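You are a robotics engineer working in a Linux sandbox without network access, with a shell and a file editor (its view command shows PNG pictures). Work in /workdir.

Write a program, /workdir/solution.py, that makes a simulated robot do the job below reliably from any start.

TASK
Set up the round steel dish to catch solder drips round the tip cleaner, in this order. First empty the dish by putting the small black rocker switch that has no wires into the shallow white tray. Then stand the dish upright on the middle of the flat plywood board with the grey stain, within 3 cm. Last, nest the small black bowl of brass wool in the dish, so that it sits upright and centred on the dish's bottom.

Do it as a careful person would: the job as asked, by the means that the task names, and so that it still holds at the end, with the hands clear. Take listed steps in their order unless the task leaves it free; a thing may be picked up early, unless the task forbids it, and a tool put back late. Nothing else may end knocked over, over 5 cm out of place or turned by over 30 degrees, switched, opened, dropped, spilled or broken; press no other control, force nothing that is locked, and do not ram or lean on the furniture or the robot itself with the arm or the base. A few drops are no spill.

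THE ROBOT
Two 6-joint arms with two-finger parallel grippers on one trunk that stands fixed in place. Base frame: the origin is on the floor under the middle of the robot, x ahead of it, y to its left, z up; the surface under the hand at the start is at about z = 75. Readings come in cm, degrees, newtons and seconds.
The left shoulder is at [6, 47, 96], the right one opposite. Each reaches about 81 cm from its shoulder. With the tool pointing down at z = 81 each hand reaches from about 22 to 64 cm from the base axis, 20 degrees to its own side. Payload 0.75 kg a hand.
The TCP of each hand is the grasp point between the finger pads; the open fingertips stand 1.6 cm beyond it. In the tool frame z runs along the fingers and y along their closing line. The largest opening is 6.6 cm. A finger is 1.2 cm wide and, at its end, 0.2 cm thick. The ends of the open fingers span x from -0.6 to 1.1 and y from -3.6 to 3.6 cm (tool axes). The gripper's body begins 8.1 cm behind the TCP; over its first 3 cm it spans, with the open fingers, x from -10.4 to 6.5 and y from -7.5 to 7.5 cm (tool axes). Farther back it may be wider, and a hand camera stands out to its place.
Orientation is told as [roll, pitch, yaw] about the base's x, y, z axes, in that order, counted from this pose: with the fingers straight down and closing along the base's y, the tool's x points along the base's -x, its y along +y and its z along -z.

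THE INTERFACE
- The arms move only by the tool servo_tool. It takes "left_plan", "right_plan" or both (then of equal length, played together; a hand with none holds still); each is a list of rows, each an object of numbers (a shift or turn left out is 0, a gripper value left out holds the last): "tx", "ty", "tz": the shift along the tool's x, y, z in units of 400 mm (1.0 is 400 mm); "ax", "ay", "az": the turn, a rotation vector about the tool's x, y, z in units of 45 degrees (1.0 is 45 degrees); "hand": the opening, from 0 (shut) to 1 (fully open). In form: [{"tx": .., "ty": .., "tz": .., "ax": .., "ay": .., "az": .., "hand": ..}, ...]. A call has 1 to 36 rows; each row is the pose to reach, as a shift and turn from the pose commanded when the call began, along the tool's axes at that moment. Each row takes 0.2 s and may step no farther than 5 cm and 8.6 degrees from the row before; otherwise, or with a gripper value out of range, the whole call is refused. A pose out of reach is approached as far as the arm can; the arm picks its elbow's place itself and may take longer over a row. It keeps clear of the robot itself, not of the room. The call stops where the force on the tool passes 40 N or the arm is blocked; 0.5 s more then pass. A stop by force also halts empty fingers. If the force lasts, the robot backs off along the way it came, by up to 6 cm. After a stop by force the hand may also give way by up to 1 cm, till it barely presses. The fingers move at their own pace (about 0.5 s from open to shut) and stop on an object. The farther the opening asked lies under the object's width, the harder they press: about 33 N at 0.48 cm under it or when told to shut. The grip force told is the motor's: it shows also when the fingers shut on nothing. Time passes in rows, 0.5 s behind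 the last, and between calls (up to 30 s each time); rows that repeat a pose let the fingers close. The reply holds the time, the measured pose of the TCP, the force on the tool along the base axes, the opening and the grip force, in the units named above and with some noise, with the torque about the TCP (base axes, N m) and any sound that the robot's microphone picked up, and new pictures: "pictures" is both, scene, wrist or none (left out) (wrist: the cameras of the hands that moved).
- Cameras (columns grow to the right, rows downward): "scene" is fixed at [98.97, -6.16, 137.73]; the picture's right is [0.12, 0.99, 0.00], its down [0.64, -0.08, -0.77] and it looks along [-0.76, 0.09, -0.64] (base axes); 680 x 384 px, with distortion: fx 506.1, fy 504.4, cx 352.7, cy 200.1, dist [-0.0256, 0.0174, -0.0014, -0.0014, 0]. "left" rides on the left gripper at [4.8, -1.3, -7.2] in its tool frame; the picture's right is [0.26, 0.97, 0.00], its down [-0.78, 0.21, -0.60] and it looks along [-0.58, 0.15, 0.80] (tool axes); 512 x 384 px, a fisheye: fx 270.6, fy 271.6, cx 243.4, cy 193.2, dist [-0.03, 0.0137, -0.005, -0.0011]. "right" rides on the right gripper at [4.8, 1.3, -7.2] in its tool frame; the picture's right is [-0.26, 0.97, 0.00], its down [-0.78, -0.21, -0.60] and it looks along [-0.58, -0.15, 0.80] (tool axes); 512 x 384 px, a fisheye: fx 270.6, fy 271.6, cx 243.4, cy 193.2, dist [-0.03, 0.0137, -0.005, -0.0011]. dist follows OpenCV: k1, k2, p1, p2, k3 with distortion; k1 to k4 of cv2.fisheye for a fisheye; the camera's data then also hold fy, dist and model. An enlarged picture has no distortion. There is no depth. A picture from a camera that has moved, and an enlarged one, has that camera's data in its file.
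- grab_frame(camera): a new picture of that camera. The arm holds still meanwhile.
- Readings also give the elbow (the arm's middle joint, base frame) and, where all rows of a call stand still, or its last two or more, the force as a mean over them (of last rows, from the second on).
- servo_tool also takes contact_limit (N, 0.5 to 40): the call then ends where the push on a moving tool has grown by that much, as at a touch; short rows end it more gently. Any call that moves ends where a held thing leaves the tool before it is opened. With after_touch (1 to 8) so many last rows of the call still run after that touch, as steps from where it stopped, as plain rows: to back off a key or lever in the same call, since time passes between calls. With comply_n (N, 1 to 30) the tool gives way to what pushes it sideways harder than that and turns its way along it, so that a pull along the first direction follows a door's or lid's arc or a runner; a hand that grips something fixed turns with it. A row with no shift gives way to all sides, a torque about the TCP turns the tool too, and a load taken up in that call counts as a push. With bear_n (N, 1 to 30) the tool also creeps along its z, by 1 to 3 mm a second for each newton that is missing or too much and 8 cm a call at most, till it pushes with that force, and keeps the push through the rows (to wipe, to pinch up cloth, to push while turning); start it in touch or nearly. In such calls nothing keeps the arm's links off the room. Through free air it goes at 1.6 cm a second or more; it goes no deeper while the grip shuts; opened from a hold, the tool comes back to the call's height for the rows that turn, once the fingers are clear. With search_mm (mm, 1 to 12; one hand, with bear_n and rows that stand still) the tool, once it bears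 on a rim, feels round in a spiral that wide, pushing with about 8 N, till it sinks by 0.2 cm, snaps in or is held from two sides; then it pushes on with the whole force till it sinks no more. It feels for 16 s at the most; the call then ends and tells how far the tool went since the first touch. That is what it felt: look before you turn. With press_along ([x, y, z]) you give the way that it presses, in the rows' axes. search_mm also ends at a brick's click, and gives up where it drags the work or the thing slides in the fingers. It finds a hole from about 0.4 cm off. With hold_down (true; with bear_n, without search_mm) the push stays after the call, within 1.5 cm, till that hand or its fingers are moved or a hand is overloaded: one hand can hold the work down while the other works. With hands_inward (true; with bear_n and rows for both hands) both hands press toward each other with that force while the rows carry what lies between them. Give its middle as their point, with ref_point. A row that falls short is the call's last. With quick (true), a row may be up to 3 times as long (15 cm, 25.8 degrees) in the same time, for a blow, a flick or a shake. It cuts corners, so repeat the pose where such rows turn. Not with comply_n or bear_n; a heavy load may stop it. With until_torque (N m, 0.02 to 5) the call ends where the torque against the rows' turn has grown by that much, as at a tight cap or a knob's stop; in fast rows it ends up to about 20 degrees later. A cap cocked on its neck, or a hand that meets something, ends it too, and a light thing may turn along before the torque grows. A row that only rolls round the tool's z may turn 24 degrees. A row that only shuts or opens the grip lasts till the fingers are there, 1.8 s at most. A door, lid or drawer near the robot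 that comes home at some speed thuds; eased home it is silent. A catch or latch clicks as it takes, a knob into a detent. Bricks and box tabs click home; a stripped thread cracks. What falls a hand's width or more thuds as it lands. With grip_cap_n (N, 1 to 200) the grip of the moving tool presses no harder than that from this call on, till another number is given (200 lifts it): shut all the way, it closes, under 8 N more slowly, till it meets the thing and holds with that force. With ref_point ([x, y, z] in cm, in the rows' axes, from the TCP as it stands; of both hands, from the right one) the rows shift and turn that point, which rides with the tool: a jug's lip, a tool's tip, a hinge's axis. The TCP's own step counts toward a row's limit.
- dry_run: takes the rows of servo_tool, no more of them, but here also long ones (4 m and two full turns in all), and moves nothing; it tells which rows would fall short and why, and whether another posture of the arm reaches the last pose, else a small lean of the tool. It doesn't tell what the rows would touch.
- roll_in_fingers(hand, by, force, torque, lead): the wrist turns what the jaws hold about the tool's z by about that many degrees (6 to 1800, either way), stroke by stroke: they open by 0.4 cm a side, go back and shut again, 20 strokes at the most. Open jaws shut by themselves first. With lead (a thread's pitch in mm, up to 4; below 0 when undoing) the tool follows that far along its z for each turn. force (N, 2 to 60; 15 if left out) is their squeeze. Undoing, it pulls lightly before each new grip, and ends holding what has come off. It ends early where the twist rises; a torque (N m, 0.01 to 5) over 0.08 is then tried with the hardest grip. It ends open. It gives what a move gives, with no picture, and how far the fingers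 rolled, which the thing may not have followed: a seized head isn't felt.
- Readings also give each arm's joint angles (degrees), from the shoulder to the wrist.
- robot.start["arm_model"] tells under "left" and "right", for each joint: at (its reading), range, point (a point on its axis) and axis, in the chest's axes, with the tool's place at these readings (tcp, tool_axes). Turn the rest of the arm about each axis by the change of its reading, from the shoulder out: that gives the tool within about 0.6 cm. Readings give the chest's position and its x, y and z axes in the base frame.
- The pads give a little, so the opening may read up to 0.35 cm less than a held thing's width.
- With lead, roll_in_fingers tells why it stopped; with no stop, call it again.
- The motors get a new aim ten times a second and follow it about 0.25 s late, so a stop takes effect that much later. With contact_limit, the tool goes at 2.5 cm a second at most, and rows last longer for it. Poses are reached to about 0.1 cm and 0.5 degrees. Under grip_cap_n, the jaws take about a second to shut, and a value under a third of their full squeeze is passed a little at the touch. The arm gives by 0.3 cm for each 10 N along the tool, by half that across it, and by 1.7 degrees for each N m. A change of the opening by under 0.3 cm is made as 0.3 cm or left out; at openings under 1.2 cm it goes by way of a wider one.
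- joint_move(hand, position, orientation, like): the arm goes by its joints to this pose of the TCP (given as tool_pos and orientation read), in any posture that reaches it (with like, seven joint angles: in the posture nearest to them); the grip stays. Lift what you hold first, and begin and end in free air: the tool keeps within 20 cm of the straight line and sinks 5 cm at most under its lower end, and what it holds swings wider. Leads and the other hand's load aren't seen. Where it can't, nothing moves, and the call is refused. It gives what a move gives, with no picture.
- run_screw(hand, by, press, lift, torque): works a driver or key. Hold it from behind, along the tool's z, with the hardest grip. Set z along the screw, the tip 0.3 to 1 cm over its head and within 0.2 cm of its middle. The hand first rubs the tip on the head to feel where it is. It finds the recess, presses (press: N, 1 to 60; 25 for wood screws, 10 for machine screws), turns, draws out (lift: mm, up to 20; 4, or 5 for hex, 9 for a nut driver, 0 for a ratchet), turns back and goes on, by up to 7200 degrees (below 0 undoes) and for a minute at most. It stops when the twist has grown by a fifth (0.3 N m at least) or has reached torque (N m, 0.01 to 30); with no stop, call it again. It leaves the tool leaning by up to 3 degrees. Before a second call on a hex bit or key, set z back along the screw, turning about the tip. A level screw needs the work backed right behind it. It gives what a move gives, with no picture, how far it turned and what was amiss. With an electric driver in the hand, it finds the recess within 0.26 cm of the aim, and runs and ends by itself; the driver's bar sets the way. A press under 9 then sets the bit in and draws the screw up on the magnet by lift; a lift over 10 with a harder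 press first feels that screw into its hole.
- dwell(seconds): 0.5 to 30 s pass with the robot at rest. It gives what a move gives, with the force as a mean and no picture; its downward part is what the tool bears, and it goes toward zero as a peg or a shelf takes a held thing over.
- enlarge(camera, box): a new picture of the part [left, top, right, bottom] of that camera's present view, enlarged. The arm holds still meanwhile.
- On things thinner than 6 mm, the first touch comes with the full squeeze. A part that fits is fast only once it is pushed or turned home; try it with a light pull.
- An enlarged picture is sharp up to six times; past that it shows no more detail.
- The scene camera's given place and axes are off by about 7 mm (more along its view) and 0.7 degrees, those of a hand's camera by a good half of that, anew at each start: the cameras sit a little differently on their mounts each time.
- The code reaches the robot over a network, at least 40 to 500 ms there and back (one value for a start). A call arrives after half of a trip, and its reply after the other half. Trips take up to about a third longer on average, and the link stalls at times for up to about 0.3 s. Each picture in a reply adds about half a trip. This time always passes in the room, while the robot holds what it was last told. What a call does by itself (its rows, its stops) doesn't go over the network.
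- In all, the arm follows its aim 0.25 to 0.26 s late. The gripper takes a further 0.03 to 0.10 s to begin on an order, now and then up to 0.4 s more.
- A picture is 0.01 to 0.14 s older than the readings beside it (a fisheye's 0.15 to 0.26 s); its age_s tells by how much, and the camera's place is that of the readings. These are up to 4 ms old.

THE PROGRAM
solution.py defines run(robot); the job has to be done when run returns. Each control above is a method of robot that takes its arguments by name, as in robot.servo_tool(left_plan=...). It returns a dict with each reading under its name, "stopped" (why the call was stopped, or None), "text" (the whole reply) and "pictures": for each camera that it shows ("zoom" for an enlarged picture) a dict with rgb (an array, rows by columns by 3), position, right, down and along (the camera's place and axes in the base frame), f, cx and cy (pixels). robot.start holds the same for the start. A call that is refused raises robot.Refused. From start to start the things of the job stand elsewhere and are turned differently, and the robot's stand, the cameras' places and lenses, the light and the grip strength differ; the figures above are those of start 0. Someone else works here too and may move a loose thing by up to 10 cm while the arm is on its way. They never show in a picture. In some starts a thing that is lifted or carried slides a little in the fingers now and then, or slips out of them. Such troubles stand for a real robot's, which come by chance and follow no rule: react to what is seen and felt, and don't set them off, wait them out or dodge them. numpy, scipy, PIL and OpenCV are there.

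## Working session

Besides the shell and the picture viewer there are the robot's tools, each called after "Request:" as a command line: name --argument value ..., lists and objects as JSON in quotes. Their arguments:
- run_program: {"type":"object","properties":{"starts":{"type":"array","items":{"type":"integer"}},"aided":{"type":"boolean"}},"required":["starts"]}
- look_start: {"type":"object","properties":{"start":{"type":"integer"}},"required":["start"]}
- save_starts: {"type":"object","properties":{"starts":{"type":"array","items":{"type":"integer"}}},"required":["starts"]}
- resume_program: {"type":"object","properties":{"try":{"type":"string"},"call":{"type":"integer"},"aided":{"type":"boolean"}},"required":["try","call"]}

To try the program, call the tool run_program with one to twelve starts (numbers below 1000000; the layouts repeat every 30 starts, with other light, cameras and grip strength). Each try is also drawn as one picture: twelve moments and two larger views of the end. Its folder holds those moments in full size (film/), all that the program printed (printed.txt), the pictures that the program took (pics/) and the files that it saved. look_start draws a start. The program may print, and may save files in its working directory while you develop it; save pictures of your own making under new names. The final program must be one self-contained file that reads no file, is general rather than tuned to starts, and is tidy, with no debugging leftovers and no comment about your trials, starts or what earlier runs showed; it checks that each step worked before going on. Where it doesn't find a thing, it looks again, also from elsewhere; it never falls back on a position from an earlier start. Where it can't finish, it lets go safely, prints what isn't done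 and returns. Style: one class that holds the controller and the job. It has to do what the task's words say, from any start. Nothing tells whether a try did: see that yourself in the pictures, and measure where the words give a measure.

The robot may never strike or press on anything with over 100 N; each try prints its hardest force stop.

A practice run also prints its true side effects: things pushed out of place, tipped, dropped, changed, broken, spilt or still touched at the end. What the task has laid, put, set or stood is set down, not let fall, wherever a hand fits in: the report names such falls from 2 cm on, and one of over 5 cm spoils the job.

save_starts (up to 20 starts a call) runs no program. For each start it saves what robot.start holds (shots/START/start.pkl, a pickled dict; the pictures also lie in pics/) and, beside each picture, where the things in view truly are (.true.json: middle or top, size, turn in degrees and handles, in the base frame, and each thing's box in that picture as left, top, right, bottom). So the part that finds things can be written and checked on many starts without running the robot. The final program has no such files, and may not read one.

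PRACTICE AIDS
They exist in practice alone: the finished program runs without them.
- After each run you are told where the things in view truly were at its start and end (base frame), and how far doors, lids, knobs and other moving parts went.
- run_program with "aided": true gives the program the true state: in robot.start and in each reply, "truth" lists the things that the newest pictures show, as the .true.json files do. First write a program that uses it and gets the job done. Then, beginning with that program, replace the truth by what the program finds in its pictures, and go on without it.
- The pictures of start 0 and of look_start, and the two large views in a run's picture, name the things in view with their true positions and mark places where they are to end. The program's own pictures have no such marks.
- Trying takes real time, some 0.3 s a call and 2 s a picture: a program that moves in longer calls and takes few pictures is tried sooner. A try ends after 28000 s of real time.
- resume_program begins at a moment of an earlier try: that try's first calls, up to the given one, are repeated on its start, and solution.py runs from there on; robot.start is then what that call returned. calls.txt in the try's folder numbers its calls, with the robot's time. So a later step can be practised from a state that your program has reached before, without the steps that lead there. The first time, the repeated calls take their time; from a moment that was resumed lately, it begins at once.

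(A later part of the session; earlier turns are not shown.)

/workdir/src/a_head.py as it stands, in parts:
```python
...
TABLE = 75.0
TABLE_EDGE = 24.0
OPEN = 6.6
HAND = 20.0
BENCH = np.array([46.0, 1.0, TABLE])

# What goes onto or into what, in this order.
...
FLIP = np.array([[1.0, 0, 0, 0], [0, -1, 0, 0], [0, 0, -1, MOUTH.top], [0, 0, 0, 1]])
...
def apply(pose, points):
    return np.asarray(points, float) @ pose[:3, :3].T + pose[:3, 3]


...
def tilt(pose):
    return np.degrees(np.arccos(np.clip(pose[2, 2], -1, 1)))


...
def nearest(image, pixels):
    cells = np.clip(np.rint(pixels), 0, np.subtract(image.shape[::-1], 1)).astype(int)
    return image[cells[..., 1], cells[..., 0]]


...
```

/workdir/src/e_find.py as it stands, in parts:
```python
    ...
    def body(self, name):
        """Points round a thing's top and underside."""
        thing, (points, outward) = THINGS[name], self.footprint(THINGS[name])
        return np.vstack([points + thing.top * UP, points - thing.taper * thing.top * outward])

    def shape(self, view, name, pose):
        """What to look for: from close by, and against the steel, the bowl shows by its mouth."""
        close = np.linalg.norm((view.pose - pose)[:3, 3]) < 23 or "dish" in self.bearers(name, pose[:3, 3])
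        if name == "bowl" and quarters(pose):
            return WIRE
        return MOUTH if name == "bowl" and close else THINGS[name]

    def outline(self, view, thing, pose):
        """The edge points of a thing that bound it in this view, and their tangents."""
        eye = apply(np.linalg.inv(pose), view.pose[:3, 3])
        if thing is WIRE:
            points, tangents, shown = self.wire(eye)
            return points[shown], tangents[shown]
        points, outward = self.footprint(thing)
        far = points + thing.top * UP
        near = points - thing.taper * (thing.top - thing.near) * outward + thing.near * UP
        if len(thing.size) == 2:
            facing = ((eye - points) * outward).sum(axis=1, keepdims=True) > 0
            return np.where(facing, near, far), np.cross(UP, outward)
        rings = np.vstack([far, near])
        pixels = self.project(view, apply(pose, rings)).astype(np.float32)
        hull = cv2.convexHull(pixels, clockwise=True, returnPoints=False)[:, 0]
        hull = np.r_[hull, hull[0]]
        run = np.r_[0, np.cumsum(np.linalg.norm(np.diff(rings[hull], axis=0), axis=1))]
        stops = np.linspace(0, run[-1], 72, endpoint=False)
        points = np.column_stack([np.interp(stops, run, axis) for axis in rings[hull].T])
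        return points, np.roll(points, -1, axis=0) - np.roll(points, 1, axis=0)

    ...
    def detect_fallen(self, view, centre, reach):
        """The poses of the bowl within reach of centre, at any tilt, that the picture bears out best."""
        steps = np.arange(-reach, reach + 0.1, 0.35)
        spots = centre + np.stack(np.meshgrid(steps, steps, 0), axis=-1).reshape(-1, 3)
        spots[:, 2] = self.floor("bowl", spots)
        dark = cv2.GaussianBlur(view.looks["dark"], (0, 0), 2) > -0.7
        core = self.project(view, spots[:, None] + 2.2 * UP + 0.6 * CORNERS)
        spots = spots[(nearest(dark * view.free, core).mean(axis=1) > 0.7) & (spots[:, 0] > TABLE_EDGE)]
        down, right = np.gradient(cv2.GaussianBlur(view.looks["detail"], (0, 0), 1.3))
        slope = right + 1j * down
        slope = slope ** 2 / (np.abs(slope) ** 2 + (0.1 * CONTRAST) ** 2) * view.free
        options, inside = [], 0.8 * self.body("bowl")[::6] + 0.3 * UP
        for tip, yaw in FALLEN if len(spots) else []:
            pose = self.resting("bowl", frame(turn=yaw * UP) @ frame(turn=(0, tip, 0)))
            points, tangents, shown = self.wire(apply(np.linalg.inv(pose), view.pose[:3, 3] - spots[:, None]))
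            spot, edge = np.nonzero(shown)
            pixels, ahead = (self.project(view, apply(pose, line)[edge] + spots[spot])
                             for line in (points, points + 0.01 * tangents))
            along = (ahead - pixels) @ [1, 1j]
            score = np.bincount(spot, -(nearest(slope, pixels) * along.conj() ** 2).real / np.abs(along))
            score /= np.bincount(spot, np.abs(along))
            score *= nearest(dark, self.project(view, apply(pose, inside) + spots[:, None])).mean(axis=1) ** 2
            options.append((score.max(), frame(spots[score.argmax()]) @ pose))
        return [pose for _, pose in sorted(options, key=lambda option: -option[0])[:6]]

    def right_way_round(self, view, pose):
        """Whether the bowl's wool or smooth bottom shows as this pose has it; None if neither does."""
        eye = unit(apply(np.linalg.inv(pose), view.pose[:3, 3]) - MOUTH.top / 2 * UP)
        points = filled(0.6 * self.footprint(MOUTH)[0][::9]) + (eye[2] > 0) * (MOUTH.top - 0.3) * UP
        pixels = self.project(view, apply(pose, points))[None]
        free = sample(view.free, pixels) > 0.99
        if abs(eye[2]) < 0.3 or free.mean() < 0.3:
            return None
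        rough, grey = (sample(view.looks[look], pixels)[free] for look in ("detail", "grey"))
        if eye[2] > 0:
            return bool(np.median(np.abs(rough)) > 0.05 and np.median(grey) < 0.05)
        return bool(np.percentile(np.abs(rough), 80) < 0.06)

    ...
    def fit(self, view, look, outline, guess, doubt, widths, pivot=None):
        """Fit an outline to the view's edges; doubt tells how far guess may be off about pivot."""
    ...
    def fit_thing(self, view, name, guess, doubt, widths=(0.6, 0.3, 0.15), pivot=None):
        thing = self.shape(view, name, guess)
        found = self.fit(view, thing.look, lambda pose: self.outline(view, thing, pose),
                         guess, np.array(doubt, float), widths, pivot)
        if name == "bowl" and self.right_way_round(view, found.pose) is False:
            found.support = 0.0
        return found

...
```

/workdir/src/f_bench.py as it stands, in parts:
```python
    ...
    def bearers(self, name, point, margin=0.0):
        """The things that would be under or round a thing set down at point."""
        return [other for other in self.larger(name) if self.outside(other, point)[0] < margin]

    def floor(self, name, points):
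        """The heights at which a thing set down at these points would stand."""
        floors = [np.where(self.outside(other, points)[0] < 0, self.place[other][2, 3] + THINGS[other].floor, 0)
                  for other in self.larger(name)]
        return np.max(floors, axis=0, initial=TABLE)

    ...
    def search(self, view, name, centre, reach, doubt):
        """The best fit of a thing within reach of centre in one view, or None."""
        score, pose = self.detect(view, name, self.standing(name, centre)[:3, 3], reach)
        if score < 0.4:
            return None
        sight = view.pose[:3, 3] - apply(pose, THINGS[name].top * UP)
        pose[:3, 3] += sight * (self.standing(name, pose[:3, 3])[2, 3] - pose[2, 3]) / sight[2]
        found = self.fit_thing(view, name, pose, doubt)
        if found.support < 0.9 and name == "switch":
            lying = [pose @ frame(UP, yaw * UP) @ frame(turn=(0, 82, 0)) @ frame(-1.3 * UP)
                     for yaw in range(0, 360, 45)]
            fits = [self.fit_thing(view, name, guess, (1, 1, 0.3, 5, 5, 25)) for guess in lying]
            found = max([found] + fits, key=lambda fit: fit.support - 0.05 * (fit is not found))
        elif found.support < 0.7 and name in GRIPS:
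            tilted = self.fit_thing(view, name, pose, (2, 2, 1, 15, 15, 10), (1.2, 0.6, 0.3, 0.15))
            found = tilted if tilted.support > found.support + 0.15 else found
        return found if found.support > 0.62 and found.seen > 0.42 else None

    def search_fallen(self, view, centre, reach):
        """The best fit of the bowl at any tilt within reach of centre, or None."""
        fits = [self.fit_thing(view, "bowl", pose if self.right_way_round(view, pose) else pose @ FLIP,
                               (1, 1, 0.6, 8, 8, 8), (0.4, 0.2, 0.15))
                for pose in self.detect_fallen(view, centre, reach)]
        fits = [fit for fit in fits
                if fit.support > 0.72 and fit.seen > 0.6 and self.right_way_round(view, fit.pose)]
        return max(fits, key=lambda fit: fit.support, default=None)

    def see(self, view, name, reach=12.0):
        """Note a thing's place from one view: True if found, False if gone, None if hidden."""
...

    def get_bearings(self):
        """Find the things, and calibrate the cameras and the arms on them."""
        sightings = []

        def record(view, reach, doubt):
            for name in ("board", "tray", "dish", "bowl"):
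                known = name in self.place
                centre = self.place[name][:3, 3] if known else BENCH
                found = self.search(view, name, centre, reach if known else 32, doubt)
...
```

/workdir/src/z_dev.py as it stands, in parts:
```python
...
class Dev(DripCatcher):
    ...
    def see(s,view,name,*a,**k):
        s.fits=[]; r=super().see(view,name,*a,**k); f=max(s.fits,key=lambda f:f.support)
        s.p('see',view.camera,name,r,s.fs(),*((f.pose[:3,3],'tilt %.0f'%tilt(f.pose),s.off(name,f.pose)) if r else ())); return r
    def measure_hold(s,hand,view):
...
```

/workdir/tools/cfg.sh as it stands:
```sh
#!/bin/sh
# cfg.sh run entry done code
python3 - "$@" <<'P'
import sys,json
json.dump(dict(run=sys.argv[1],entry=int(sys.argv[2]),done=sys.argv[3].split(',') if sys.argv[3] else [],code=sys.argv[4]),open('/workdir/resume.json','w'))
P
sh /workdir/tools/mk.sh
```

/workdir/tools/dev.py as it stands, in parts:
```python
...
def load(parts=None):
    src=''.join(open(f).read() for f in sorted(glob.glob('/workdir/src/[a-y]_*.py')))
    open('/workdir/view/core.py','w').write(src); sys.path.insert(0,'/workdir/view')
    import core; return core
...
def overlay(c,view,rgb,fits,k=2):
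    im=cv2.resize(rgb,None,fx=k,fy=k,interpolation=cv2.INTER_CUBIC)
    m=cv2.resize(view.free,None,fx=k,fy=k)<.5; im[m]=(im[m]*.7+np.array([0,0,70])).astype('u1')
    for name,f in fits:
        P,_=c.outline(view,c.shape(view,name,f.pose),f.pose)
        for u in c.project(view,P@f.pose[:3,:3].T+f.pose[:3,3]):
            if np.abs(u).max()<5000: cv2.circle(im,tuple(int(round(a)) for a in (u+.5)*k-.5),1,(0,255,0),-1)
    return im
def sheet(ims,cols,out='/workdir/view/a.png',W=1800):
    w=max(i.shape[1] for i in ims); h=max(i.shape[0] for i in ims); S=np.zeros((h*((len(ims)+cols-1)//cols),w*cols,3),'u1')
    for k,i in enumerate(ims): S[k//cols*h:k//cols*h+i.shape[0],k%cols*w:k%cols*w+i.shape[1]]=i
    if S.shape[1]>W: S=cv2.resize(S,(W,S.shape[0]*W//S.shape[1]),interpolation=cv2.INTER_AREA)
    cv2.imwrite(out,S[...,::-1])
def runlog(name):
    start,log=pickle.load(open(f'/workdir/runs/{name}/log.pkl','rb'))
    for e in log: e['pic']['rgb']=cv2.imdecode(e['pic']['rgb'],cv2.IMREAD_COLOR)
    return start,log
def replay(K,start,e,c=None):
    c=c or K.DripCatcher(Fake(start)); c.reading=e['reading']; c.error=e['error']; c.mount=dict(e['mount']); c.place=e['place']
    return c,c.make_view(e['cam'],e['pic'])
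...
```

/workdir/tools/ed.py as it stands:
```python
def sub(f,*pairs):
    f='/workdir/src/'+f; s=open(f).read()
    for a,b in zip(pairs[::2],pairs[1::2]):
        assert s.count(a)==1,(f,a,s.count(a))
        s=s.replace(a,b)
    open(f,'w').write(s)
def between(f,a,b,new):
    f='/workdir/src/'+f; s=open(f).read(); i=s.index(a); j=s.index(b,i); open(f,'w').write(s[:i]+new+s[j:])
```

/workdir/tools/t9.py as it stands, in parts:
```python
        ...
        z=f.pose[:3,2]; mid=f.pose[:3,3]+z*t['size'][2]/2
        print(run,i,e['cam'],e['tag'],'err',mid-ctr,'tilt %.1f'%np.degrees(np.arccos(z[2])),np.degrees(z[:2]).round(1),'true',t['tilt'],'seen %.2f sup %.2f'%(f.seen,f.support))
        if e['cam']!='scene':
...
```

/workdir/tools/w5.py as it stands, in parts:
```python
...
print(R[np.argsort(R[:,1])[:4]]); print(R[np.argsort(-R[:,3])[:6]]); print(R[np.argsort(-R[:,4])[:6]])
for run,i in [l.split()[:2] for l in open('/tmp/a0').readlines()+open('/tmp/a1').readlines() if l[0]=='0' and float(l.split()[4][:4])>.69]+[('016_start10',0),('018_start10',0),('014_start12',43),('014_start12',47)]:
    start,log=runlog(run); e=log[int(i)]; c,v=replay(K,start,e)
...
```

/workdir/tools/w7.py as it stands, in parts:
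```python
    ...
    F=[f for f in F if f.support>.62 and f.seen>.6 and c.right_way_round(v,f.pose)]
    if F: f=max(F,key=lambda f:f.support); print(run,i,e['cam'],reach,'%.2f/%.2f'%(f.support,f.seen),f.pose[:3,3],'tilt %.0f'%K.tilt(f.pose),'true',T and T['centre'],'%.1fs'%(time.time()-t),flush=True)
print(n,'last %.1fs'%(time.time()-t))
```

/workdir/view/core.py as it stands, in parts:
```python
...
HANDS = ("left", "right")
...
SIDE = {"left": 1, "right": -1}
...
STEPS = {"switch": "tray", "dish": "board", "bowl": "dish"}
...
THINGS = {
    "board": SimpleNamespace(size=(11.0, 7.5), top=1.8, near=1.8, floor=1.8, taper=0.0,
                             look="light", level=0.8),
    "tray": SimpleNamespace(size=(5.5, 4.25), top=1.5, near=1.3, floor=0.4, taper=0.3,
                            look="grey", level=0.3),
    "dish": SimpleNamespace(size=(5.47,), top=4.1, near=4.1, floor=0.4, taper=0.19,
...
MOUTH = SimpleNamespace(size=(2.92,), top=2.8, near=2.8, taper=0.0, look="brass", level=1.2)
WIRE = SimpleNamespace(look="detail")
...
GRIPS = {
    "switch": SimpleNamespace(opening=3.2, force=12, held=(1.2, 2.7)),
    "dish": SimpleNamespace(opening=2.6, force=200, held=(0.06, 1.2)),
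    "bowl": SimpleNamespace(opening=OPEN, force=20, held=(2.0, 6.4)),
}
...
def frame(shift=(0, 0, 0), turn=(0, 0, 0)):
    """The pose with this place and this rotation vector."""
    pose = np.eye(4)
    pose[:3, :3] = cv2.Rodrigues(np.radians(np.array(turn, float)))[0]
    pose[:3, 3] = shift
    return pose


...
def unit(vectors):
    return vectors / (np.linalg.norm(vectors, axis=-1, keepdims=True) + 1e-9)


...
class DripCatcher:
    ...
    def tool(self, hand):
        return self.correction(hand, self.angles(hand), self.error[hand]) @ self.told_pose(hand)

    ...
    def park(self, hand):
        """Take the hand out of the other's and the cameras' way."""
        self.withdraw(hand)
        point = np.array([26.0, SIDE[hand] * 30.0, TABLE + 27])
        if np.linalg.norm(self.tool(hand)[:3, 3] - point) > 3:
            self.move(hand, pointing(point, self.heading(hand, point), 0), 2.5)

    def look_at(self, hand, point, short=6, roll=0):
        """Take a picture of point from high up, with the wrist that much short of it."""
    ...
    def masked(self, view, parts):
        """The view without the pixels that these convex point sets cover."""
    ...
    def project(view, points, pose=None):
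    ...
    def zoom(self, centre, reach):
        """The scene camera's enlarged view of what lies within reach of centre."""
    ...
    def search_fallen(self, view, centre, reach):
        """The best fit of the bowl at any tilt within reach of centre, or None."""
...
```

```bash
cd /workdir/tools; python3 - <<'E'
from ed import *
sub('e_find.py',"np.median(grey) < 0.05","np.median(grey) < 0.08","80) < 0.06","80) < 0.075",
"key=lambda option: -option[0])[:6]]","key=lambda option: -option[0])]",
'''        spots[:, 2] = self.floor("bowl", spots)
''','''        spots = spots[np.abs(spots[:, 0] - BENCH[0]) < BENCH_DEPTH / 2]
        spots[:, 2] = self.floor("bowl", spots)
''',"spots[(nearest(dark * view.free, core).mean(axis=1) > 0.7) & (spots[:, 0] > TABLE_EDGE)]","spots[nearest(dark * view.free, core).mean(axis=1) > 0.7]",
"The poses of the bowl within reach of centre, at any tilt, that the picture bears out best.","Poses of the bowl within reach of centre, at any tilt, with the likeliest first.")
sub('a_head.py',"TABLE_EDGE = 24.0\n","","BENCH = np.array([46.0, 1.0, TABLE])\n","BENCH = np.array([45.0, 1.0, TABLE])\nBENCH_DEPTH = 38.0\n")
sub('f_bench.py','''        fits = [self.fit_thing(view, "bowl", pose if self.right_way_round(view, pose) else pose @ FLIP,
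                               (1, 1, 0.6, 8, 8, 8), (0.4, 0.2, 0.15))
                for pose in self.detect_fallen(view, centre, reach)]
''','''        guesses = [guess for pose in self.detect_fallen(view, centre, reach)
                   for guess in (pose, pose @ FLIP) if self.right_way_round(view, guess)]
        fits = [self.fit_thing(view, "bowl", guess, (1, 1, 0.6, 8, 8, 8), (0.4, 0.2, 0.15))
                for guess in guesses[:6]]
''')
sub('z_dev.py',"'tilt %.0f'%tilt(f.pose),s.off","'tilt %.0f'%tilt(f.pose),f.pose[:2,2] if tilt(f.pose)>10 else '',s.off","s.fits=[]; r=super().see(view,name,*a,**k); f=max(s.fits,key=lambda f:f.support)","s.fits=[]; r=super().see(view,name,*a,**k); f=max(s.fits,key=lambda f:f.support)")
E
cd ..; sh tools/cfg.sh 014_start12 39 switch,dish "s.put('right')"
```

```text
(no output)
```

Request:
resume_program --try "014_start12" --call 122 --aided true

```text
start 12: the program ran to its end; ended at 289 s after 50 calls; force stops 0; side effects: tip cleaner tipped; picture: runs/021_start12/film.png
truly, at the start (base frame, cm): spare rocker switch middle [53.0, 5.0, 76.5], turned -90.0 degrees; sleeve tray top [35.6, 13.5, 75.4], turned 130.0 degrees; steel dish middle [53.0, 5.0, 77.0], turned -90.0 degrees; plywood offcut middle [36.9, -13.1, 75.9], turned -13.0 degrees; brass wool tip cleaner middle [55.1, -10.1, 76.4], turned -28.0 degrees; sleeve tray middle [35.6, 13.5, 75.8], turned 130.0 degrees; spare switch rocker middle [53.0, 5.0, 77.6], turned to -8.0 degrees (shut -8.0, open 8.0); sponge middle [66.0, -14.0, 76.6]; wooden stick middle [31.0, 36.0, 75.2], turned -76.0 degrees; wax tin middle [66.0, -3.0, 76.0], turned -90.0 degrees; tape measure middle [66.0, 8.0, 78.3], turned -80.0 degrees
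truly, at the end (base frame, cm): spare rocker switch middle [35.2, 13.8, 76.5], turned -104.0 degrees; sleeve tray top [35.6, 13.5, 75.4], turned 130.0 degrees; steel dish middle [35.4, -12.6, 78.8], turned -116.0 degrees; plywood offcut middle [36.9, -13.1, 75.9], turned -13.0 degrees; brass wool tip cleaner middle [43.0, -13.7, 80.1], turned 21.0 degrees; wooden stick middle [31.0, 36.0, 75.2], turned -76.0 degrees; spare switch rocker middle [35.2, 13.8, 77.6], turned to -8.0 degrees (shut -8.0, open 8.0); sleeve tray middle [35.6, 13.5, 75.8], turned 130.0 degrees; pliers handle middle [36.8, 49.0, 75.5], turned to 41.0 degrees (shut 0.0, open 44.0); flat-nose pliers middle [37.4, 55.1, 75.6], turned -90.0 degrees; soldering iron rest middle [55.0, 42.9, 77.7], turned -86.0 degrees; hinged desk lid middle [45.0, -53.0, 72.9], turned to -0.0 degrees (shut 0.0, open 80.0); wired rocker switch middle [24.8, 62.8, 75.9], turned -36.0 degrees
truly, parts that move: spare switch rocker turns from -8 (shut) to 8 (open) degrees: -8 at the start, -8 to -8 on the way, -8 at the end; pliers handle turns from 0 (shut) to 44 (open) degrees: 41 at the start, 41 to 41 on the way, 41 at the end; wired switch rocker turns from -8 (shut) to 8 (open) degrees: -8 at the start, -8 to -8 on the way, -8 at the end; hinged desk lid turns from 0 (shut) to 80 (open) degrees: -0 at the start, -0 to -0 on the way, -0 at the end
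  76.99] tilt 0  off [ 0.62 -0.03  0.24] true tilt 0
  [35|23] see scene bowl None 0.07/0.10 0.00/0.72 0.00/0.78 0.52/0.54 0.34/0.61 0.48/0.79 0.44/0.84 0.41/0.84 0.44/0.85
  [36|23] move right [ 26. -30. 102.] lean 0 err [ 0.04 -0.08 -0.17  0.36 -0.18 -0.26] q [ 40. -18. 117.   0.  82.   1.] F [11.7, 7.7, 2.6] w 6.59
  [37|24] see scene bowl None 0.42/1.00 0.54/1.00 0.53/1.00 0.54/1.00 0.53/1.00 0.64/1.00 0.70/1.00 0.61/1.00 0.50/1.00 0.62/1.00 0.59/1.00
  [38|24] move right [ 41.28 -14.92  92.03] lean 3 err [ 0.07 -0.4  -0.04 -0.56  0.35  0.07] q [42. 25. 82.  0. 72.  0.] F [-12.4, -11.3, -1.7] w 6.59
  [39|25] see right bowl False 0.00/1.00 0.00/1.00 0.00/1.00 0.00/1.00 0.00/1.00 0.00/1.00 0.29/1.00 0.32/1.00 0.30/1.00 0.34/1.00 0.00/1.00
  [40|25] move right [ 26. -30. 102.] lean 0 err [-0.04  0.35  0.25  0.35 -0.45 -0.16] q [ 41. -17. 116.   0.  83.   2.] F [9.9, 10.1, 2.4] w 6.59
  [41|25] move left [38.77 -2.35 93.35] lean 21 err [ 0.13  0.24 -0.39  0.74  0.29  0.19] q [56. 36. 64.  1. 60.  4.] F [-10.9, 18.7, -1.9] w 6.59
  [42|26] see left bowl False 0.00/1.00 0.00/0.83 0.00/0.88 0.00/0.83 0.00/0.88 0.47/0.98 0.50/0.90 0.58/0.87 0.48/0.90 0.48/1.00 0.48/1.00
  [43|26] move left [ 26.  30. 102.] lean 0 err [ 0.02 -0.48  0.46 -0.92 -0.55 -0.31] q [ 41. -18. 116.   1.  82.   4.] F [8.8, -8.3, 2.1] w 6.59
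  [44|27] see scene bowl None 0.49/1.00 0.44/1.00 0.60/1.00 0.44/1.00 0.60/1.00 0.64/1.00 0.65/1.00 0.65/1.00 0.66/1.00 0.44/1.00 0.62/1.00
  [45|27] move left [41.12  5.57 92.13] lean 7 err [-0.13  0.31 -0.31  0.67  0.5   0.53] q [50. 36. 65.  1. 75.  4.] F [-13.4, 16.6, -2.4] w 6.59
  [46|28] see left bowl None 0.10/0.25 0.00/0.53 0.00/0.54 0.00/1.00 0.00/1.00 0.36/1.00 0.46/1.00 0.44/1.00 0.51/1.00 0.53/0.52 0.33/1.00
  [47|28] move left [ 26.  30. 102.] lean 0 err [ 0.09 -0.31  0.26 -0.85 -0.46 -0.52] q [ 40. -18. 116.   1.  81.   3.] F [7.9, -9.0, 1.4] w 6.59
  [48|28] move right [40.76 -4.22 92.25] lean 9 err [-0.   -0.05 -0.19 -0.45  0.41 -0.25] q [51. 37. 63.  0. 74.  1.] F [-13.8, -19.1, -3.6] w 6.59
  [49|29] see right bowl False 0.00/1.00 0.00/0.67 0.00/0.72 0.00/0.65 0.00/0.67 0.35/0.85 0.54/0.78 0.49/0.84 0.31/0.93
Stopped: I can't find the bowl
  [50|29] move right [ 26. -30. 102.] lean 0 err [-0.02  0.14  0.07  0.82 -0.44  0.44] q [ 40. -18. 116.   1.  82.   0.] F [8.6, 8.9, 2.0] w 6.59
switch to tray: done
dish to board: done
bowl to dish: NOT done
TRUE dish-board 1.58 bowl-dish 7.68 switch-tray 0.50 tilts [0, 60, 0] calls 50 pics 30
```

```bash
cd /workdir; head -42 runs/021_start12/printed.txt | cut -c1-220
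```

```text
  [0|-1] carry True [ 55.44 -10.02  80.83] err [0. 0. 0. 0. 0. 0.] q [36. 57. 47.  1. 65.  2.] F [26.9, 20.3, -6.6] w 6.11
  [1|0] hold bowl 1.00/0.74 slid [ 0.03 -0.    0.01 -0.02 -0.04  0.02] tilt 0.4 off [ 0.23 -0.03  0.1 ] true tilt 0
  [1|0] see right dish None 0.00/0.00
  [2|1] see scene dish True 0.66/0.29 [ 36.15 -12.69  77.  ] tilt 0  off [ 0.55 -0.09  0.25] true tilt 0
   !! [3] stopped stopped in row 19 (right hand): the held thing left the tool; the commanded pose is now the measured one
  [4|1] grip right 6.6 200 -> 6.59 0.1
  [5|1] grip right 6.6 200 -> 6.59 0.0
  [5|1] carry False [ 36.03 -12.57  80.64] err [ 3.82  0.61  5.64  1.26 -1.51 -2.37] q [46. 25. 95.  0. 47.  1.] F [1.5, 3.1, 1.2] w 6.59
   ## truth bowl [55.3, -9.9, 78.9] -> [43.0, -13.7, 80.1] tilt 60
  [6|2] see scene dish True 0.79/0.58 [ 36.02 -12.69  77.01] tilt 0  off [ 0.62 -0.09  0.26] true tilt 0
  [7|3] see scene bowl True 0.00/0.74 0.65/1.00 0.66/0.99 [ 43.05 -13.17  76.92] tilt 12 [ 0.21 -0.02] off [ 0.34  0.5  -1.81] true tilt 60
  [7|3] PLAN bowl right lean 0 strain 0.0 gap 0.62 0.9s
  [8|3] move right [ 43.6  -12.94  89.7 ] lean 0 err [-0.13 -0.08 -0.19 -0.26  0.27  0.17] q [42. 34. 71.  0. 76. 33.] F [-15.2, -12.9, -0.5] w 6.59
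  [9|4] see right board True 0.96/0.50 [ 37.16 -13.02  75.  ] tilt 0  off [ 0.26  0.08 -0.  ] true tilt 0
  [9|4] see right dish True 0.81/0.43 [ 35.68 -12.51  76.99] tilt 0  off [0.28 0.09 0.24] true tilt 0
  [9|4] see right bowl False 0.00/1.00 0.45/1.00 0.00/1.00 0.47/1.00 0.42/1.00 0.40/1.00 0.35/1.00
  [10|5] see scene dish True 0.81/0.51 [ 35.98 -12.68  76.99] tilt 0  off [ 0.58 -0.08  0.24] true tilt 0
  [11|6] see scene bowl True 0.51/1.00 0.72/1.00 [ 43.37 -12.98  76.8 ] tilt 0  off [ 0.37  0.72 -1.9 ] true tilt 60
  [11|6] PLAN bowl right lean 0 strain 0.0 gap 0.84 0.8s
  [12|6] move right [ 43.6  -12.94  89.7 ] lean 0 err [-0.02  0.02 -0.12 -0.12  0.09 -0.03] q [42. 35. 71.  0. 76. 34.] F [-15.6, -12.9, -1.0] w 6.59
  [13|7] see right board True 0.90/0.52 [ 37.19 -13.02  74.99] tilt 0  off [ 0.29  0.08 -0.01] true tilt 0
  [13|7] see right bowl False 0.00/1.00 0.30/1.00 0.00/1.00 0.40/1.00 0.50/1.00 0.37/1.00 0.35/1.00
  [14|8] see scene dish True 0.82/0.53 [ 35.98 -12.69  76.99] tilt 0  off [ 0.58 -0.09  0.24] true tilt 0
  [15|9] see scene bowl None 0.47/1.00 0.58/1.00 0.60/1.00 0.58/1.00 0.60/1.00 0.71/1.00 0.66/1.00 0.72/1.00 0.57/1.00 0.72/1.00 0.53/1.00
  [16|9] move right [ 26. -30. 102.] lean 0 err [ 0.16  0.01 -0.05  0.36 -0.18 -0.36] q [ 40. -17. 116.   0.  82.   1.] F [9.7, 8.7, 1.5] w 6.59
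  [17|10] see scene bowl True 0.38/1.00 0.62/1.00 0.51/1.00 [ 43.42 -12.99  76.79] tilt 0  off [ 0.42  0.71 -1.91] true tilt 60
  [17|10] PLAN bowl right lean 0 strain 0.0 gap 0.84 0.9s
  [18|10] move right [ 43.6  -12.94  89.7 ] lean 0 err [ 0.02 -0.15  0.01 -0.44  0.14  0.37] q [42. 34. 71.  0. 77. 33.] F [-14.1, -13.5, -2.0] w 6.59
  [19|11] see right board True 0.86/0.52 [ 37.18 -13.01  74.99] tilt 0  off [ 0.28  0.09 -0.01] true tilt 0
  [19|11] see right bowl False 0.00/1.00 0.43/1.00 0.54/1.00 0.00/1.00 0.00/1.00 0.00/1.00 0.00/1.00
  [20|12] see scene dish True 0.84/0.53 [ 35.98 -12.68  76.99] tilt 0  off [ 0.58 -0.08  0.24] true tilt 0
  [21|13] see scene bowl True 0.47/1.00 0.62/1.00 0.56/1.00 [ 43.36 -12.98  76.79] tilt 0  off [ 0.36  0.72 -1.91] true tilt 60
  [21|13] PLAN bowl right lean 0 strain 0.0 gap 0.84 0.8s
  [22|13] move right [ 43.6  -12.94  89.7 ] lean 0 err [ 0.12  0.13 -0.16  0.14 -0.27 -0.13] q [42. 35. 71.  0. 76. 34.] F [4.9, 2.5, 4.7] w 6.59
  [23|14] see right board True 0.79/0.52 [ 37.12 -13.06  74.99] tilt 0  off [ 0.22  0.04 -0.01] true tilt 0
  [23|14] see right bowl False 0.00/1.00 0.44/1.00 0.47/1.00 0.00/1.00 0.56/1.00 0.38/1.00 0.37/1.00
  [24|15] see scene dish True 0.82/0.53 [ 35.98 -12.69  76.99] tilt 0  off [ 0.58 -0.09  0.24] true tilt 0
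  [25|16] see scene bowl True 0.50/1.00 0.60/1.00 0.61/0.97 0.60/1.00 0.61/0.97 0.75/0.96 0.65/1.00 0.72/0.98 0.78/0.97 0.61/1.00 0.58/1.00 [ 42.95 -12.75  78.65] tilt 40 [ 0.45 -0.46] off [ 0.57  0.3  -0.38] true tilt 6
  [25|16] PLAN bowl right lean 40 strain 0.6 gap 0.55 0.6s
  [26|16] move right [ 48.9  -18.6   88.49] lean 40 err [-0.31  0.17  0.23  0.22  0.2  -0.02] q [20. 48. 58. 37. 94. -7.] F [-22.5, -6.2, 0.3] w 6.59
  [27|17] see right board True 0.76/0.61 [ 37.2  -12.91  74.99] tilt 0  off [ 0.3   0.19 -0.01] true tilt 0
  [27|17] see right bowl True 0.39/1.00 0.26/1.00 0.68/1.00 [ 44.71 -10.84  76.64] tilt 39 [-0.48 -0.4 ] off [ 1.03  2.29 -2.37] true tilt 60
```

View /workdir/runs/021_start12/film.png

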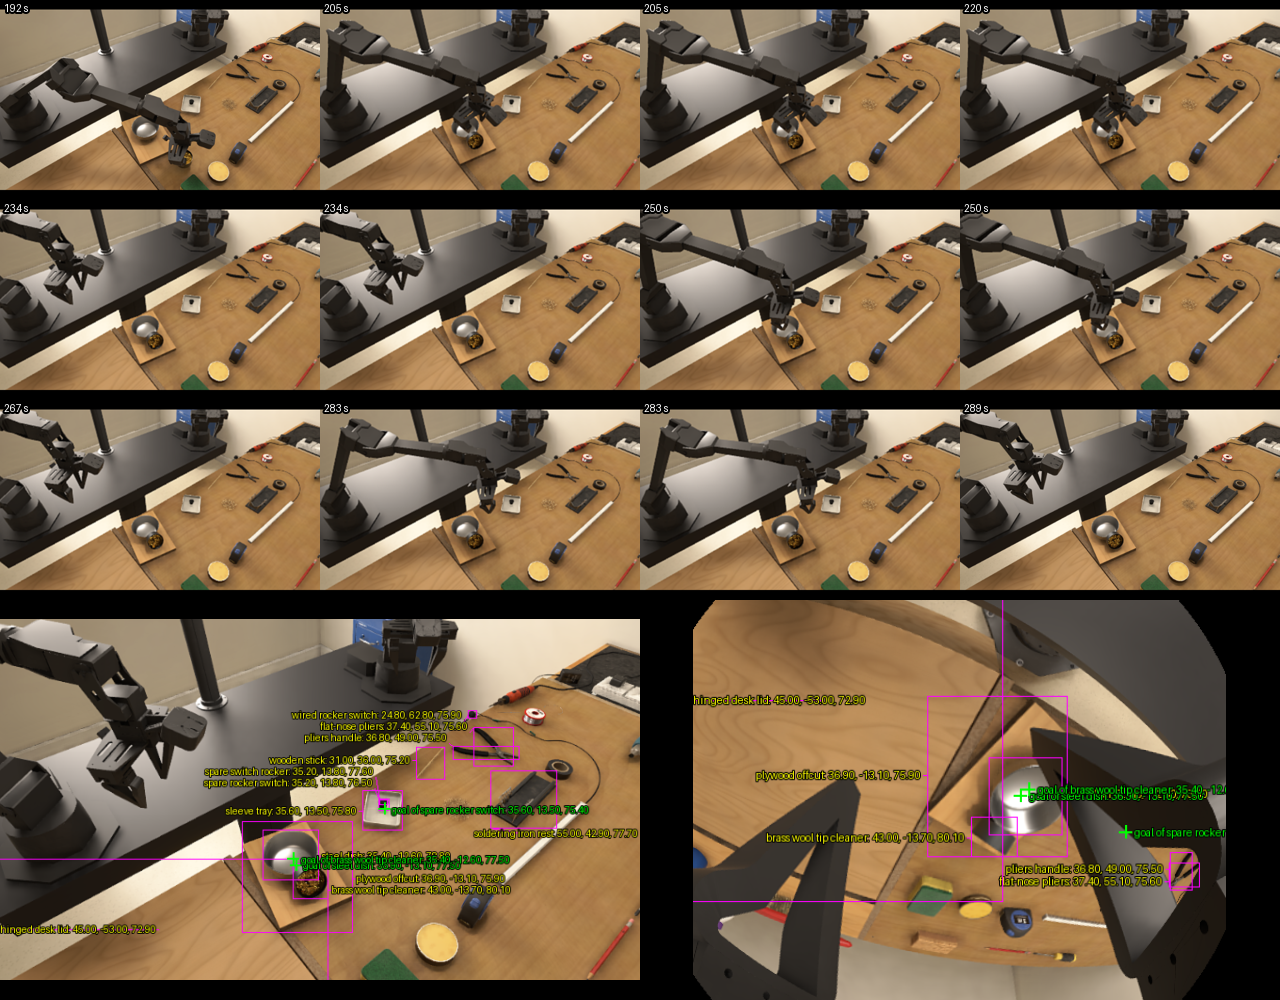

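```bash
cd /workdir/tools; python3 - <<'E'
from ed import *
between('a_head.py',"FALLEN = (","\n\n# What turns",'''FALLEN = [(tip, yaw) for tip, count in ((90, 32), (105, 24), (120, 24), (135, 18), (150, 12), (165, 6), (180, 1))
          for yaw in np.arange(0, 180 if tip == 90 else 360, 360 / count)]''')
E
cat > w4.py <<'E'
from dev import *
K=load(); ims=[]
SETS={'a':(('014_start12',(40,42,43,44,45,47)),('016_start10',(0,1,2)),('017_start10',(0,1,2)),('018_start10',(0,1,2)),('019_start10',(0,1,2))),
'b':(('021_start12',(3,4,6,9,10,16,17,24,25,26,27,28,29)),)}
for run,idx in SETS[sys.argv[1]] if sys.argv[1] in SETS else [(sys.argv[1],map(int,sys.argv[2:]))]:
  start,log=runlog(run)
  for i in idx:
    e=log[i]; c,v=replay(K,start,e); t=time.time(); F=[]; ft=c.fit_thing
    def spy(*a,**k): f=ft(*a,**k); F.append(f); return f
    c.fit_thing=spy; r=c.search_fallen(v,c.place['bowl'][:3,3],12)
    if not F: print(run,i,'none'); continue
    f=r or max(F,key=lambda f:f.support); T=e['truth'].get('bowl',{'centre':[0,0,0],'tilt':-1})
    print(run,i,e['cam'],bool(r),' '.join('%.2f'%(f.support) for f in F),'seen %.2f'%f.seen,'off',K.apply(f.pose,1.4*K.UP)-T['centre'],'tilt %.0f'%K.tilt(f.pose),T['tilt'],'axis',f.pose[:2,2],'%.1fs'%(time.time()-t))
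    im=overlay(c,v,e['pic']['rgb'],[('bowl',f)]); u=(c.project(v,np.array(T['centre'],float))*2).astype(int); im=cv2.copyMakeBorder(im,200,200,200,200,0); u=np.clip(u,0,[im.shape[1]-400,im.shape[0]-400])
    ims.append(im[u[1]:u[1]+400,u[0]:u[0]+400])
sheet(ims,5,W=1800)
E
python3 w4.py b
```

```text
021_start12 3 scene True 0.72 0.74 0.60 0.58 0.65 0.62 seen 0.97 off [ 0.67  0.31 -0.35] tilt 38 60 axis [ 0.46 -0.41] 1.2s
021_start12 4 right False 0.24 0.39 0.37 0.46 0.44 0.39 seen 1.00 off [ 0.71  0.13 -0.36] tilt 121 60 axis [ 0.85 -0.11] 0.6s
021_start12 6 scene True 0.54 0.73 0.67 0.68 0.70 0.73 seen 1.00 off [ 0.45  0.32 -0.49] tilt 40 60 axis [ 0.42 -0.49] 1.0s
021_start12 9 scene True 0.54 0.74 0.56 0.56 0.60 0.72 seen 1.00 off [ 0.97  0.33 -0.32] tilt 35 60 axis [ 0.43 -0.38] 1.0s
021_start12 10 scene False 0.53 0.43 0.65 0.52 0.61 0.62 seen 1.00 off [ 0.83  0.39 -0.63] tilt 38 60 axis [ 0.5  -0.35] 1.2s
021_start12 16 scene True 0.54 0.71 0.62 0.69 0.72 0.78 seen 0.97 off [ 0.57  0.3  -0.38] tilt 40 60 axis [ 0.45 -0.46] 1.0s
021_start12 17 right True 0.64 0.71 0.85 0.85 0.58 0.59 seen 1.00 off [0.29 0.21 0.06] tilt 60 60 axis [ 0.83 -0.22] 0.9s
021_start12 24 scene False 0.53 0.64 0.67 0.51 0.70 0.50 seen 1.00 off [ 0.83  0.25 -0.31] tilt 36 60 axis [ 0.37 -0.46] 1.0s
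021_start12 25 right False 0.00 0.00 0.35 0.00 0.29 0.00 seen 1.00 off [-0.8  -0.34 -0.26] tilt 118 60 axis [0.22 0.86] 0.7s
021_start12 26 left False 0.56 0.52 0.57 0.45 0.50 0.58 seen 0.87 off [ 0.09 -0.39 -0.41] tilt 141 60 axis [-0.41 -0.47] 1.1s
021_start12 27 scene True 0.54 0.65 0.68 0.82 0.65 0.58 seen 1.00 off [ 0.63  0.37 -0.55] tilt 38 60 axis [ 0.51 -0.33] 1.0s
021_start12 28 left False 0.47 0.50 0.39 0.50 0.41 0.29 seen 0.52 off [-9.85 -0.05 -0.48] tilt 163 60 axis [0.3 0. ] 0.7s
021_start12 29 right False 0.64 0.44 0.40 0.53 0.52 0.38 seen 0.92 off [0.59 0.17 0.75] tilt 49 60 axis [ 0.75 -0.11] 0.6s
```

View /workdir/view/a.png

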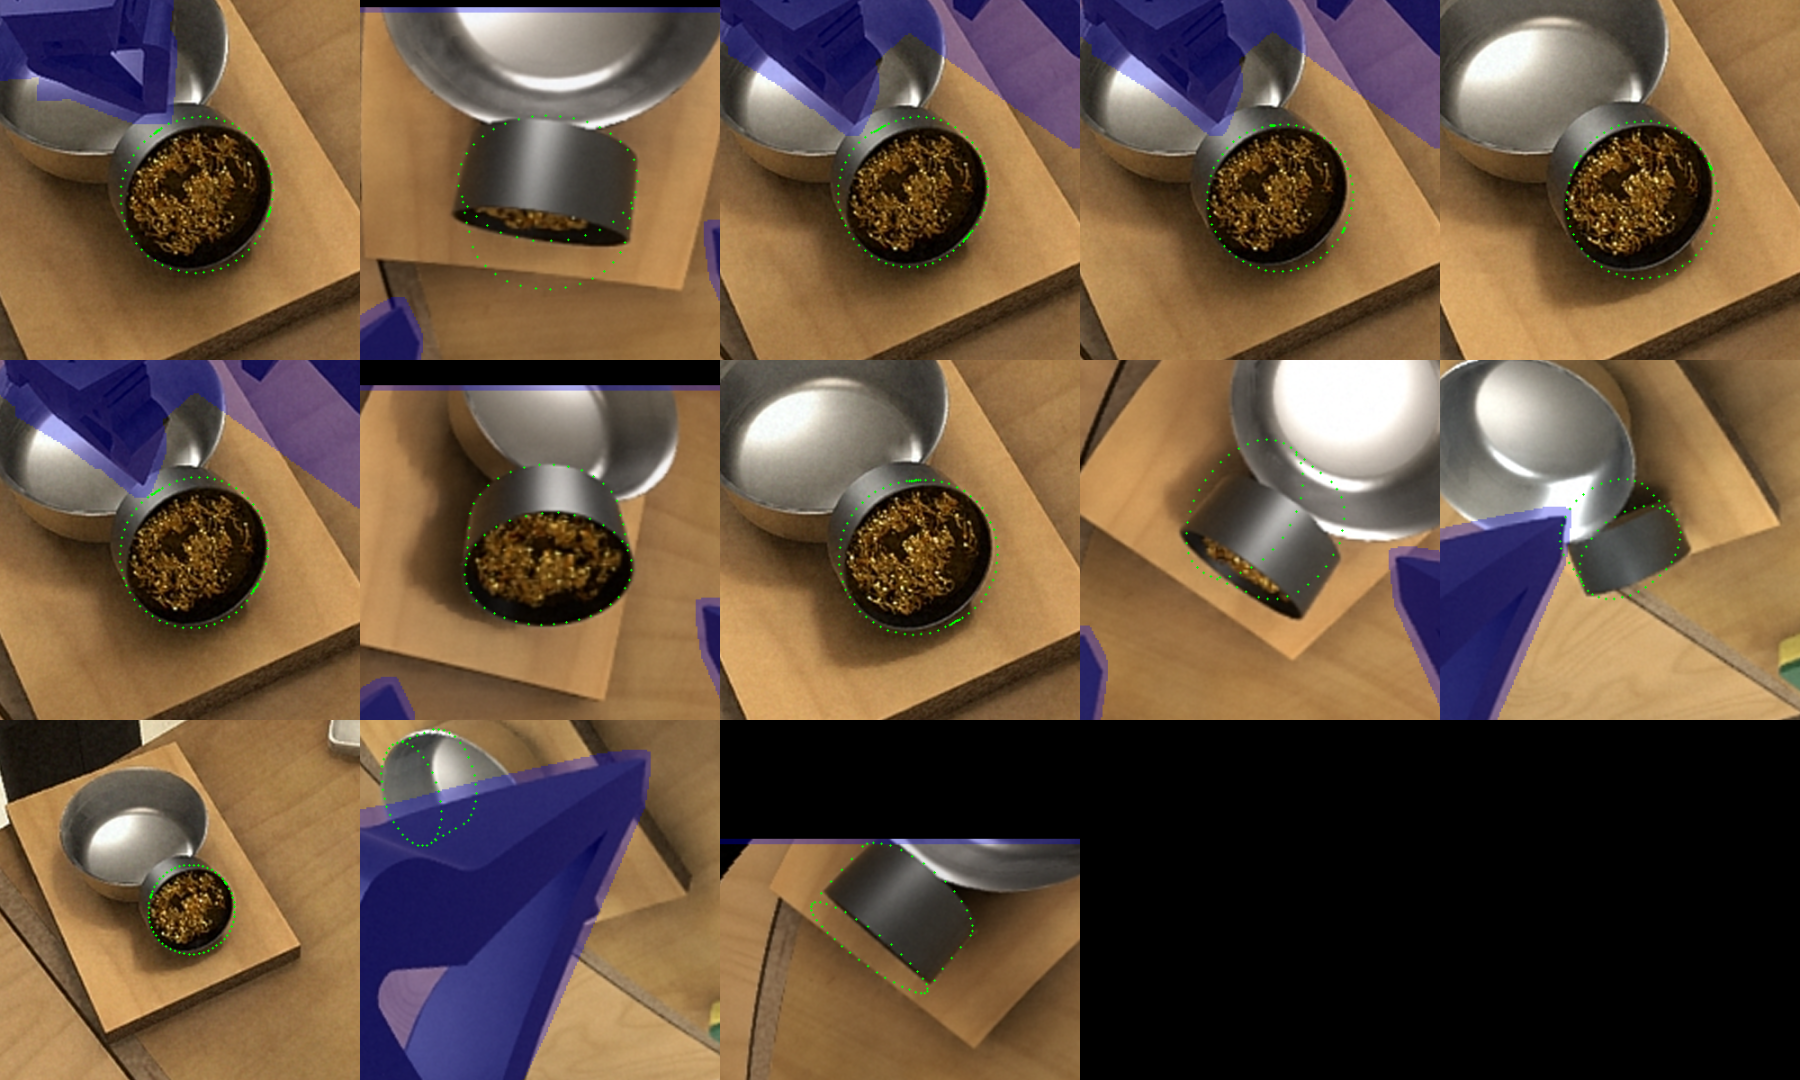

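```bash
cd /workdir/tools; python3 - <<'E'
from ed import *
between('e_find.py',"    def shape","    def outline",'''    def shape(self, view, name, pose):
        """What to look for: from close by, and against the steel, the bowl shows by its mouth."""
        if name != "bowl":
            return THINGS[name]
        eye = apply(np.linalg.inv(pose), view.pose[:3, 3])
        close = np.linalg.norm(eye) < 23
        if tilt(pose) > 12:
            return MOUTH if close and unit(eye)[2] > 0.5 else WIRE
        return MOUTH if close or "dish" in self.bearers(name, pose[:3, 3]) else THINGS[name]

''')
between('f_bench.py',"    def search_fallen","    def get_bearings",'''    def note(self, name, pose, exact=True):
        """Keep a thing's place if it is exact or new; a thing that has moved undoes its steps."""
        last = self.place.get(name, frame())
        moved = np.linalg.norm((pose - last)[:3, 3]) > 1.2 or abs(tilt(pose) - tilt(last)) > 8
        if moved:
            self.done -= {step for step, target in STEPS.items() if name in (step, target)}
        if moved or exact:
            self.place[name] = pose

    def see(self, view, name, reach=12.0):
        """Note a thing's place from one view: True if found, False if gone, None if hidden."""
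        view = self.masked(view, [apply(self.tool(hand) @ np.linalg.inv(grasp), self.body(held))
                                  for hand, (held, grasp) in self.held.items()])
        last = self.place.get(name, frame(BENCH))
        close = np.linalg.norm(view.pose[:3, 3] - last[:3, 3]) < 30
        height = 0.5 if close and name in ("dish", "bowl") else 0.02
        lean = 4 if tilt(last) > 3 else 0.05
        there = self.fit_thing(view, name, last, (0.5, 0.5, height, lean, lean, 4))
        found = there if there.support > 0.62 and there.seen > 0.28 else None
        for radius in (min(reach, 4.0), reach):
            found = found or self.search(view, name, last[:3, 3], radius, (2, 2, height, 0.05, 0.05, 10))
        if not found:
            return False if there.seen > 0.28 and there.support < 0.4 else None
        self.note(name, found.pose, close)
        return True

    def see_fallen(self, views, centre, reach):
        """Note the bowl's pose, at any tilt, that these views bear out together. False if none."""
        best = (0.2, None)
        for view in views:
            upright = self.search(view, "bowl", centre, reach, (2, 2, 0.3, 0.05, 0.05, 10))
            guesses = self.detect_fallen(view, centre, reach)[:8]
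            for guess in guesses + ([upright.pose] if upright else []):
                for pose in (guess, guess @ FLIP):
                    if not any(self.right_way_round(other, pose) for other in views):
                        continue
                    pose = self.fit_thing(view, "bowl", pose, (1, 1, 0.6, 8, 8, 8), (0.4, 0.2, 0.15)).pose
                    fits = [self.fit_thing(other, "bowl", pose, (0.4, 0.4, 0.4, 1, 1, 1)) for other in views]
                    score = sum((fit.support - 0.55) * fit.seen for fit in fits)
                    best = max(best, (score, pose), key=lambda option: option[0])
        if best[1] is not None:
            self.note("bowl", best[1])
        return best[1] is not None

    def survey(self, centre, reach):
        """Views of centre from the nearer hand, the other one and the scene camera, one by one."""
        for hand in sorted(HANDS, key=lambda hand: -SIDE[hand] * centre[1]):
            yield self.look_at(hand, centre)
        self.park(hand)
        yield self.zoom(centre, reach + 3)

    def find(self, name, thorough=False):
        """Look for a thing near its last place, then from elsewhere and all over the bench."""
        last = self.place.get(name, frame(BENCH))[:3, 3]
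        if not thorough and self.see(self.zoom(last, 13 + THINGS[name].size[0]), name):
            return
        for centre, reach in ((last, 12.0), (BENCH, 40.0)):
            views = self.survey(centre, reach)
            if (self.see_fallen(list(views), centre, reach) if name == "bowl"
                    else any(self.see(view, name, reach) for view in views)):
                return
        raise RuntimeError(f"I can't find the {name}")

''')
sub('f_bench.py',"found.support < 0.7 and name in GRIPS","found.support < 0.7 and name == \"dish\"")
E
cat > w4.py <<'E'
from dev import *
K=load(); ims=[]
SETS=(('014_start12',(42,43,44),12),('014_start12',(45,46,47),40),('016_start10',(0,1,2),12),('017_start10',(0,1,2),12),('018_start10',(0,1,2),12),('019_start10',(0,1,2),12),('019_start10',(0,1,2),40),('020_start10',(0,1,2),12),('021_start12',(24,25,26),12),('021_start12',(27,28,29),40))
for run,idx,reach in SETS if len(sys.argv)<2 else [(sys.argv[1],list(map(int,sys.argv[2:])),12)]:
    start,log=runlog(run); V=[replay(K,start,log[i]) for i in idx]; c=V[-1][0]; V=[v for _,v in V]; t=time.time()
    r=c.see_fallen(V,c.place['bowl'][:3,3] if reach<20 else K.BENCH,reach); t=time.time()-t; P=c.place['bowl']
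    T=[log[i]['truth']['bowl'] for i in idx if 'bowl' in log[i]['truth']][0]
    F=[c.fit_thing(v,'bowl',P,(.4,.4,.4,1,1,1)) for v in V]
    print(run,idx,reach,r,' '.join('%.2f/%.2f'%(f.support,f.seen) for f in F),'off',K.apply(P,1.4*K.UP)-T['centre'],'tilt %.0f'%K.tilt(P),T['tilt'],'axis',P[:2,2],'%.1fs'%t)
    for i,v,f in zip(idx,V,F):
      im=overlay(c,v,log[i]['pic']['rgb'],[('bowl',f)]); u=(c.project(v,np.array(T['centre'],float))*2).astype(int); im=cv2.copyMakeBorder(im,150,150,150,150,0); u=np.clip(u,0,[im.shape[1]-300,im.shape[0]-300])
      ims.append(im[u[1]:u[1]+300,u[0]:u[0]+300])
sheet(ims,6,W=1800)
E
python3 w4.py
```

```text
014_start12 (42, 43, 44) 12 True 0.90/1.00 0.80/1.00 0.88/1.00 off [ 0.3   0.1  -0.07] tilt 87 88 axis [0.98 0.2 ] 5.7s
014_start12 (45, 46, 47) 40 True 0.84/1.00 0.66/0.26 0.89/1.00 off [ 0.25  0.11 -0.09] tilt 88 88 axis [0.98 0.21] 7.3s
016_start10 (0, 1, 2) 12 True 0.79/1.00 0.82/1.00 0.83/0.79 off [0.76 0.26 0.44] tilt 88 88 axis [-0.97 -0.26] 5.3s
017_start10 (0, 1, 2) 12 True 0.81/1.00 0.82/1.00 0.73/1.00 off [ 0.6   0.28 -0.25] tilt 21 21 axis [0.34 0.12] 6.2s
018_start10 (0, 1, 2) 12 True 0.75/1.00 0.83/1.00 0.87/0.90 off [ 0.58  0.28 -0.07] tilt 88 88 axis [-0.9  -0.43] 5.3s
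019_start10 (0, 1, 2) 12 False 0.00/1.00 0.00/1.00 0.00/1.00 off [ -9.6 -22.3   1.8] tilt 0 0 axis [0. 0.] 3.2s
019_start10 (0, 1, 2) 40 True 0.87/0.44 0.92/1.00 1.00/1.00 off [0.22 0.24 0.22] tilt 0 0 axis [0. 0.] 6.9s
020_start10 (0, 1, 2) 12 True 0.99/1.00 1.00/1.00 0.99/1.00 off [ 0.44  0.11 -0.04] tilt 1 0 axis [0.01 0.01] 5.4s
021_start12 (24, 25, 26) 12 True 0.85/1.00 0.82/1.00 0.80/0.89 off [ 0.2   0.22 -0.14] tilt 59 60 axis [ 0.82 -0.25] 5.3s
021_start12 (27, 28, 29) 40 True 0.87/1.00 0.00/0.00 0.89/0.92 off [0.27 0.23 0.26] tilt 60 60 axis [ 0.84 -0.23] 7.3s
```

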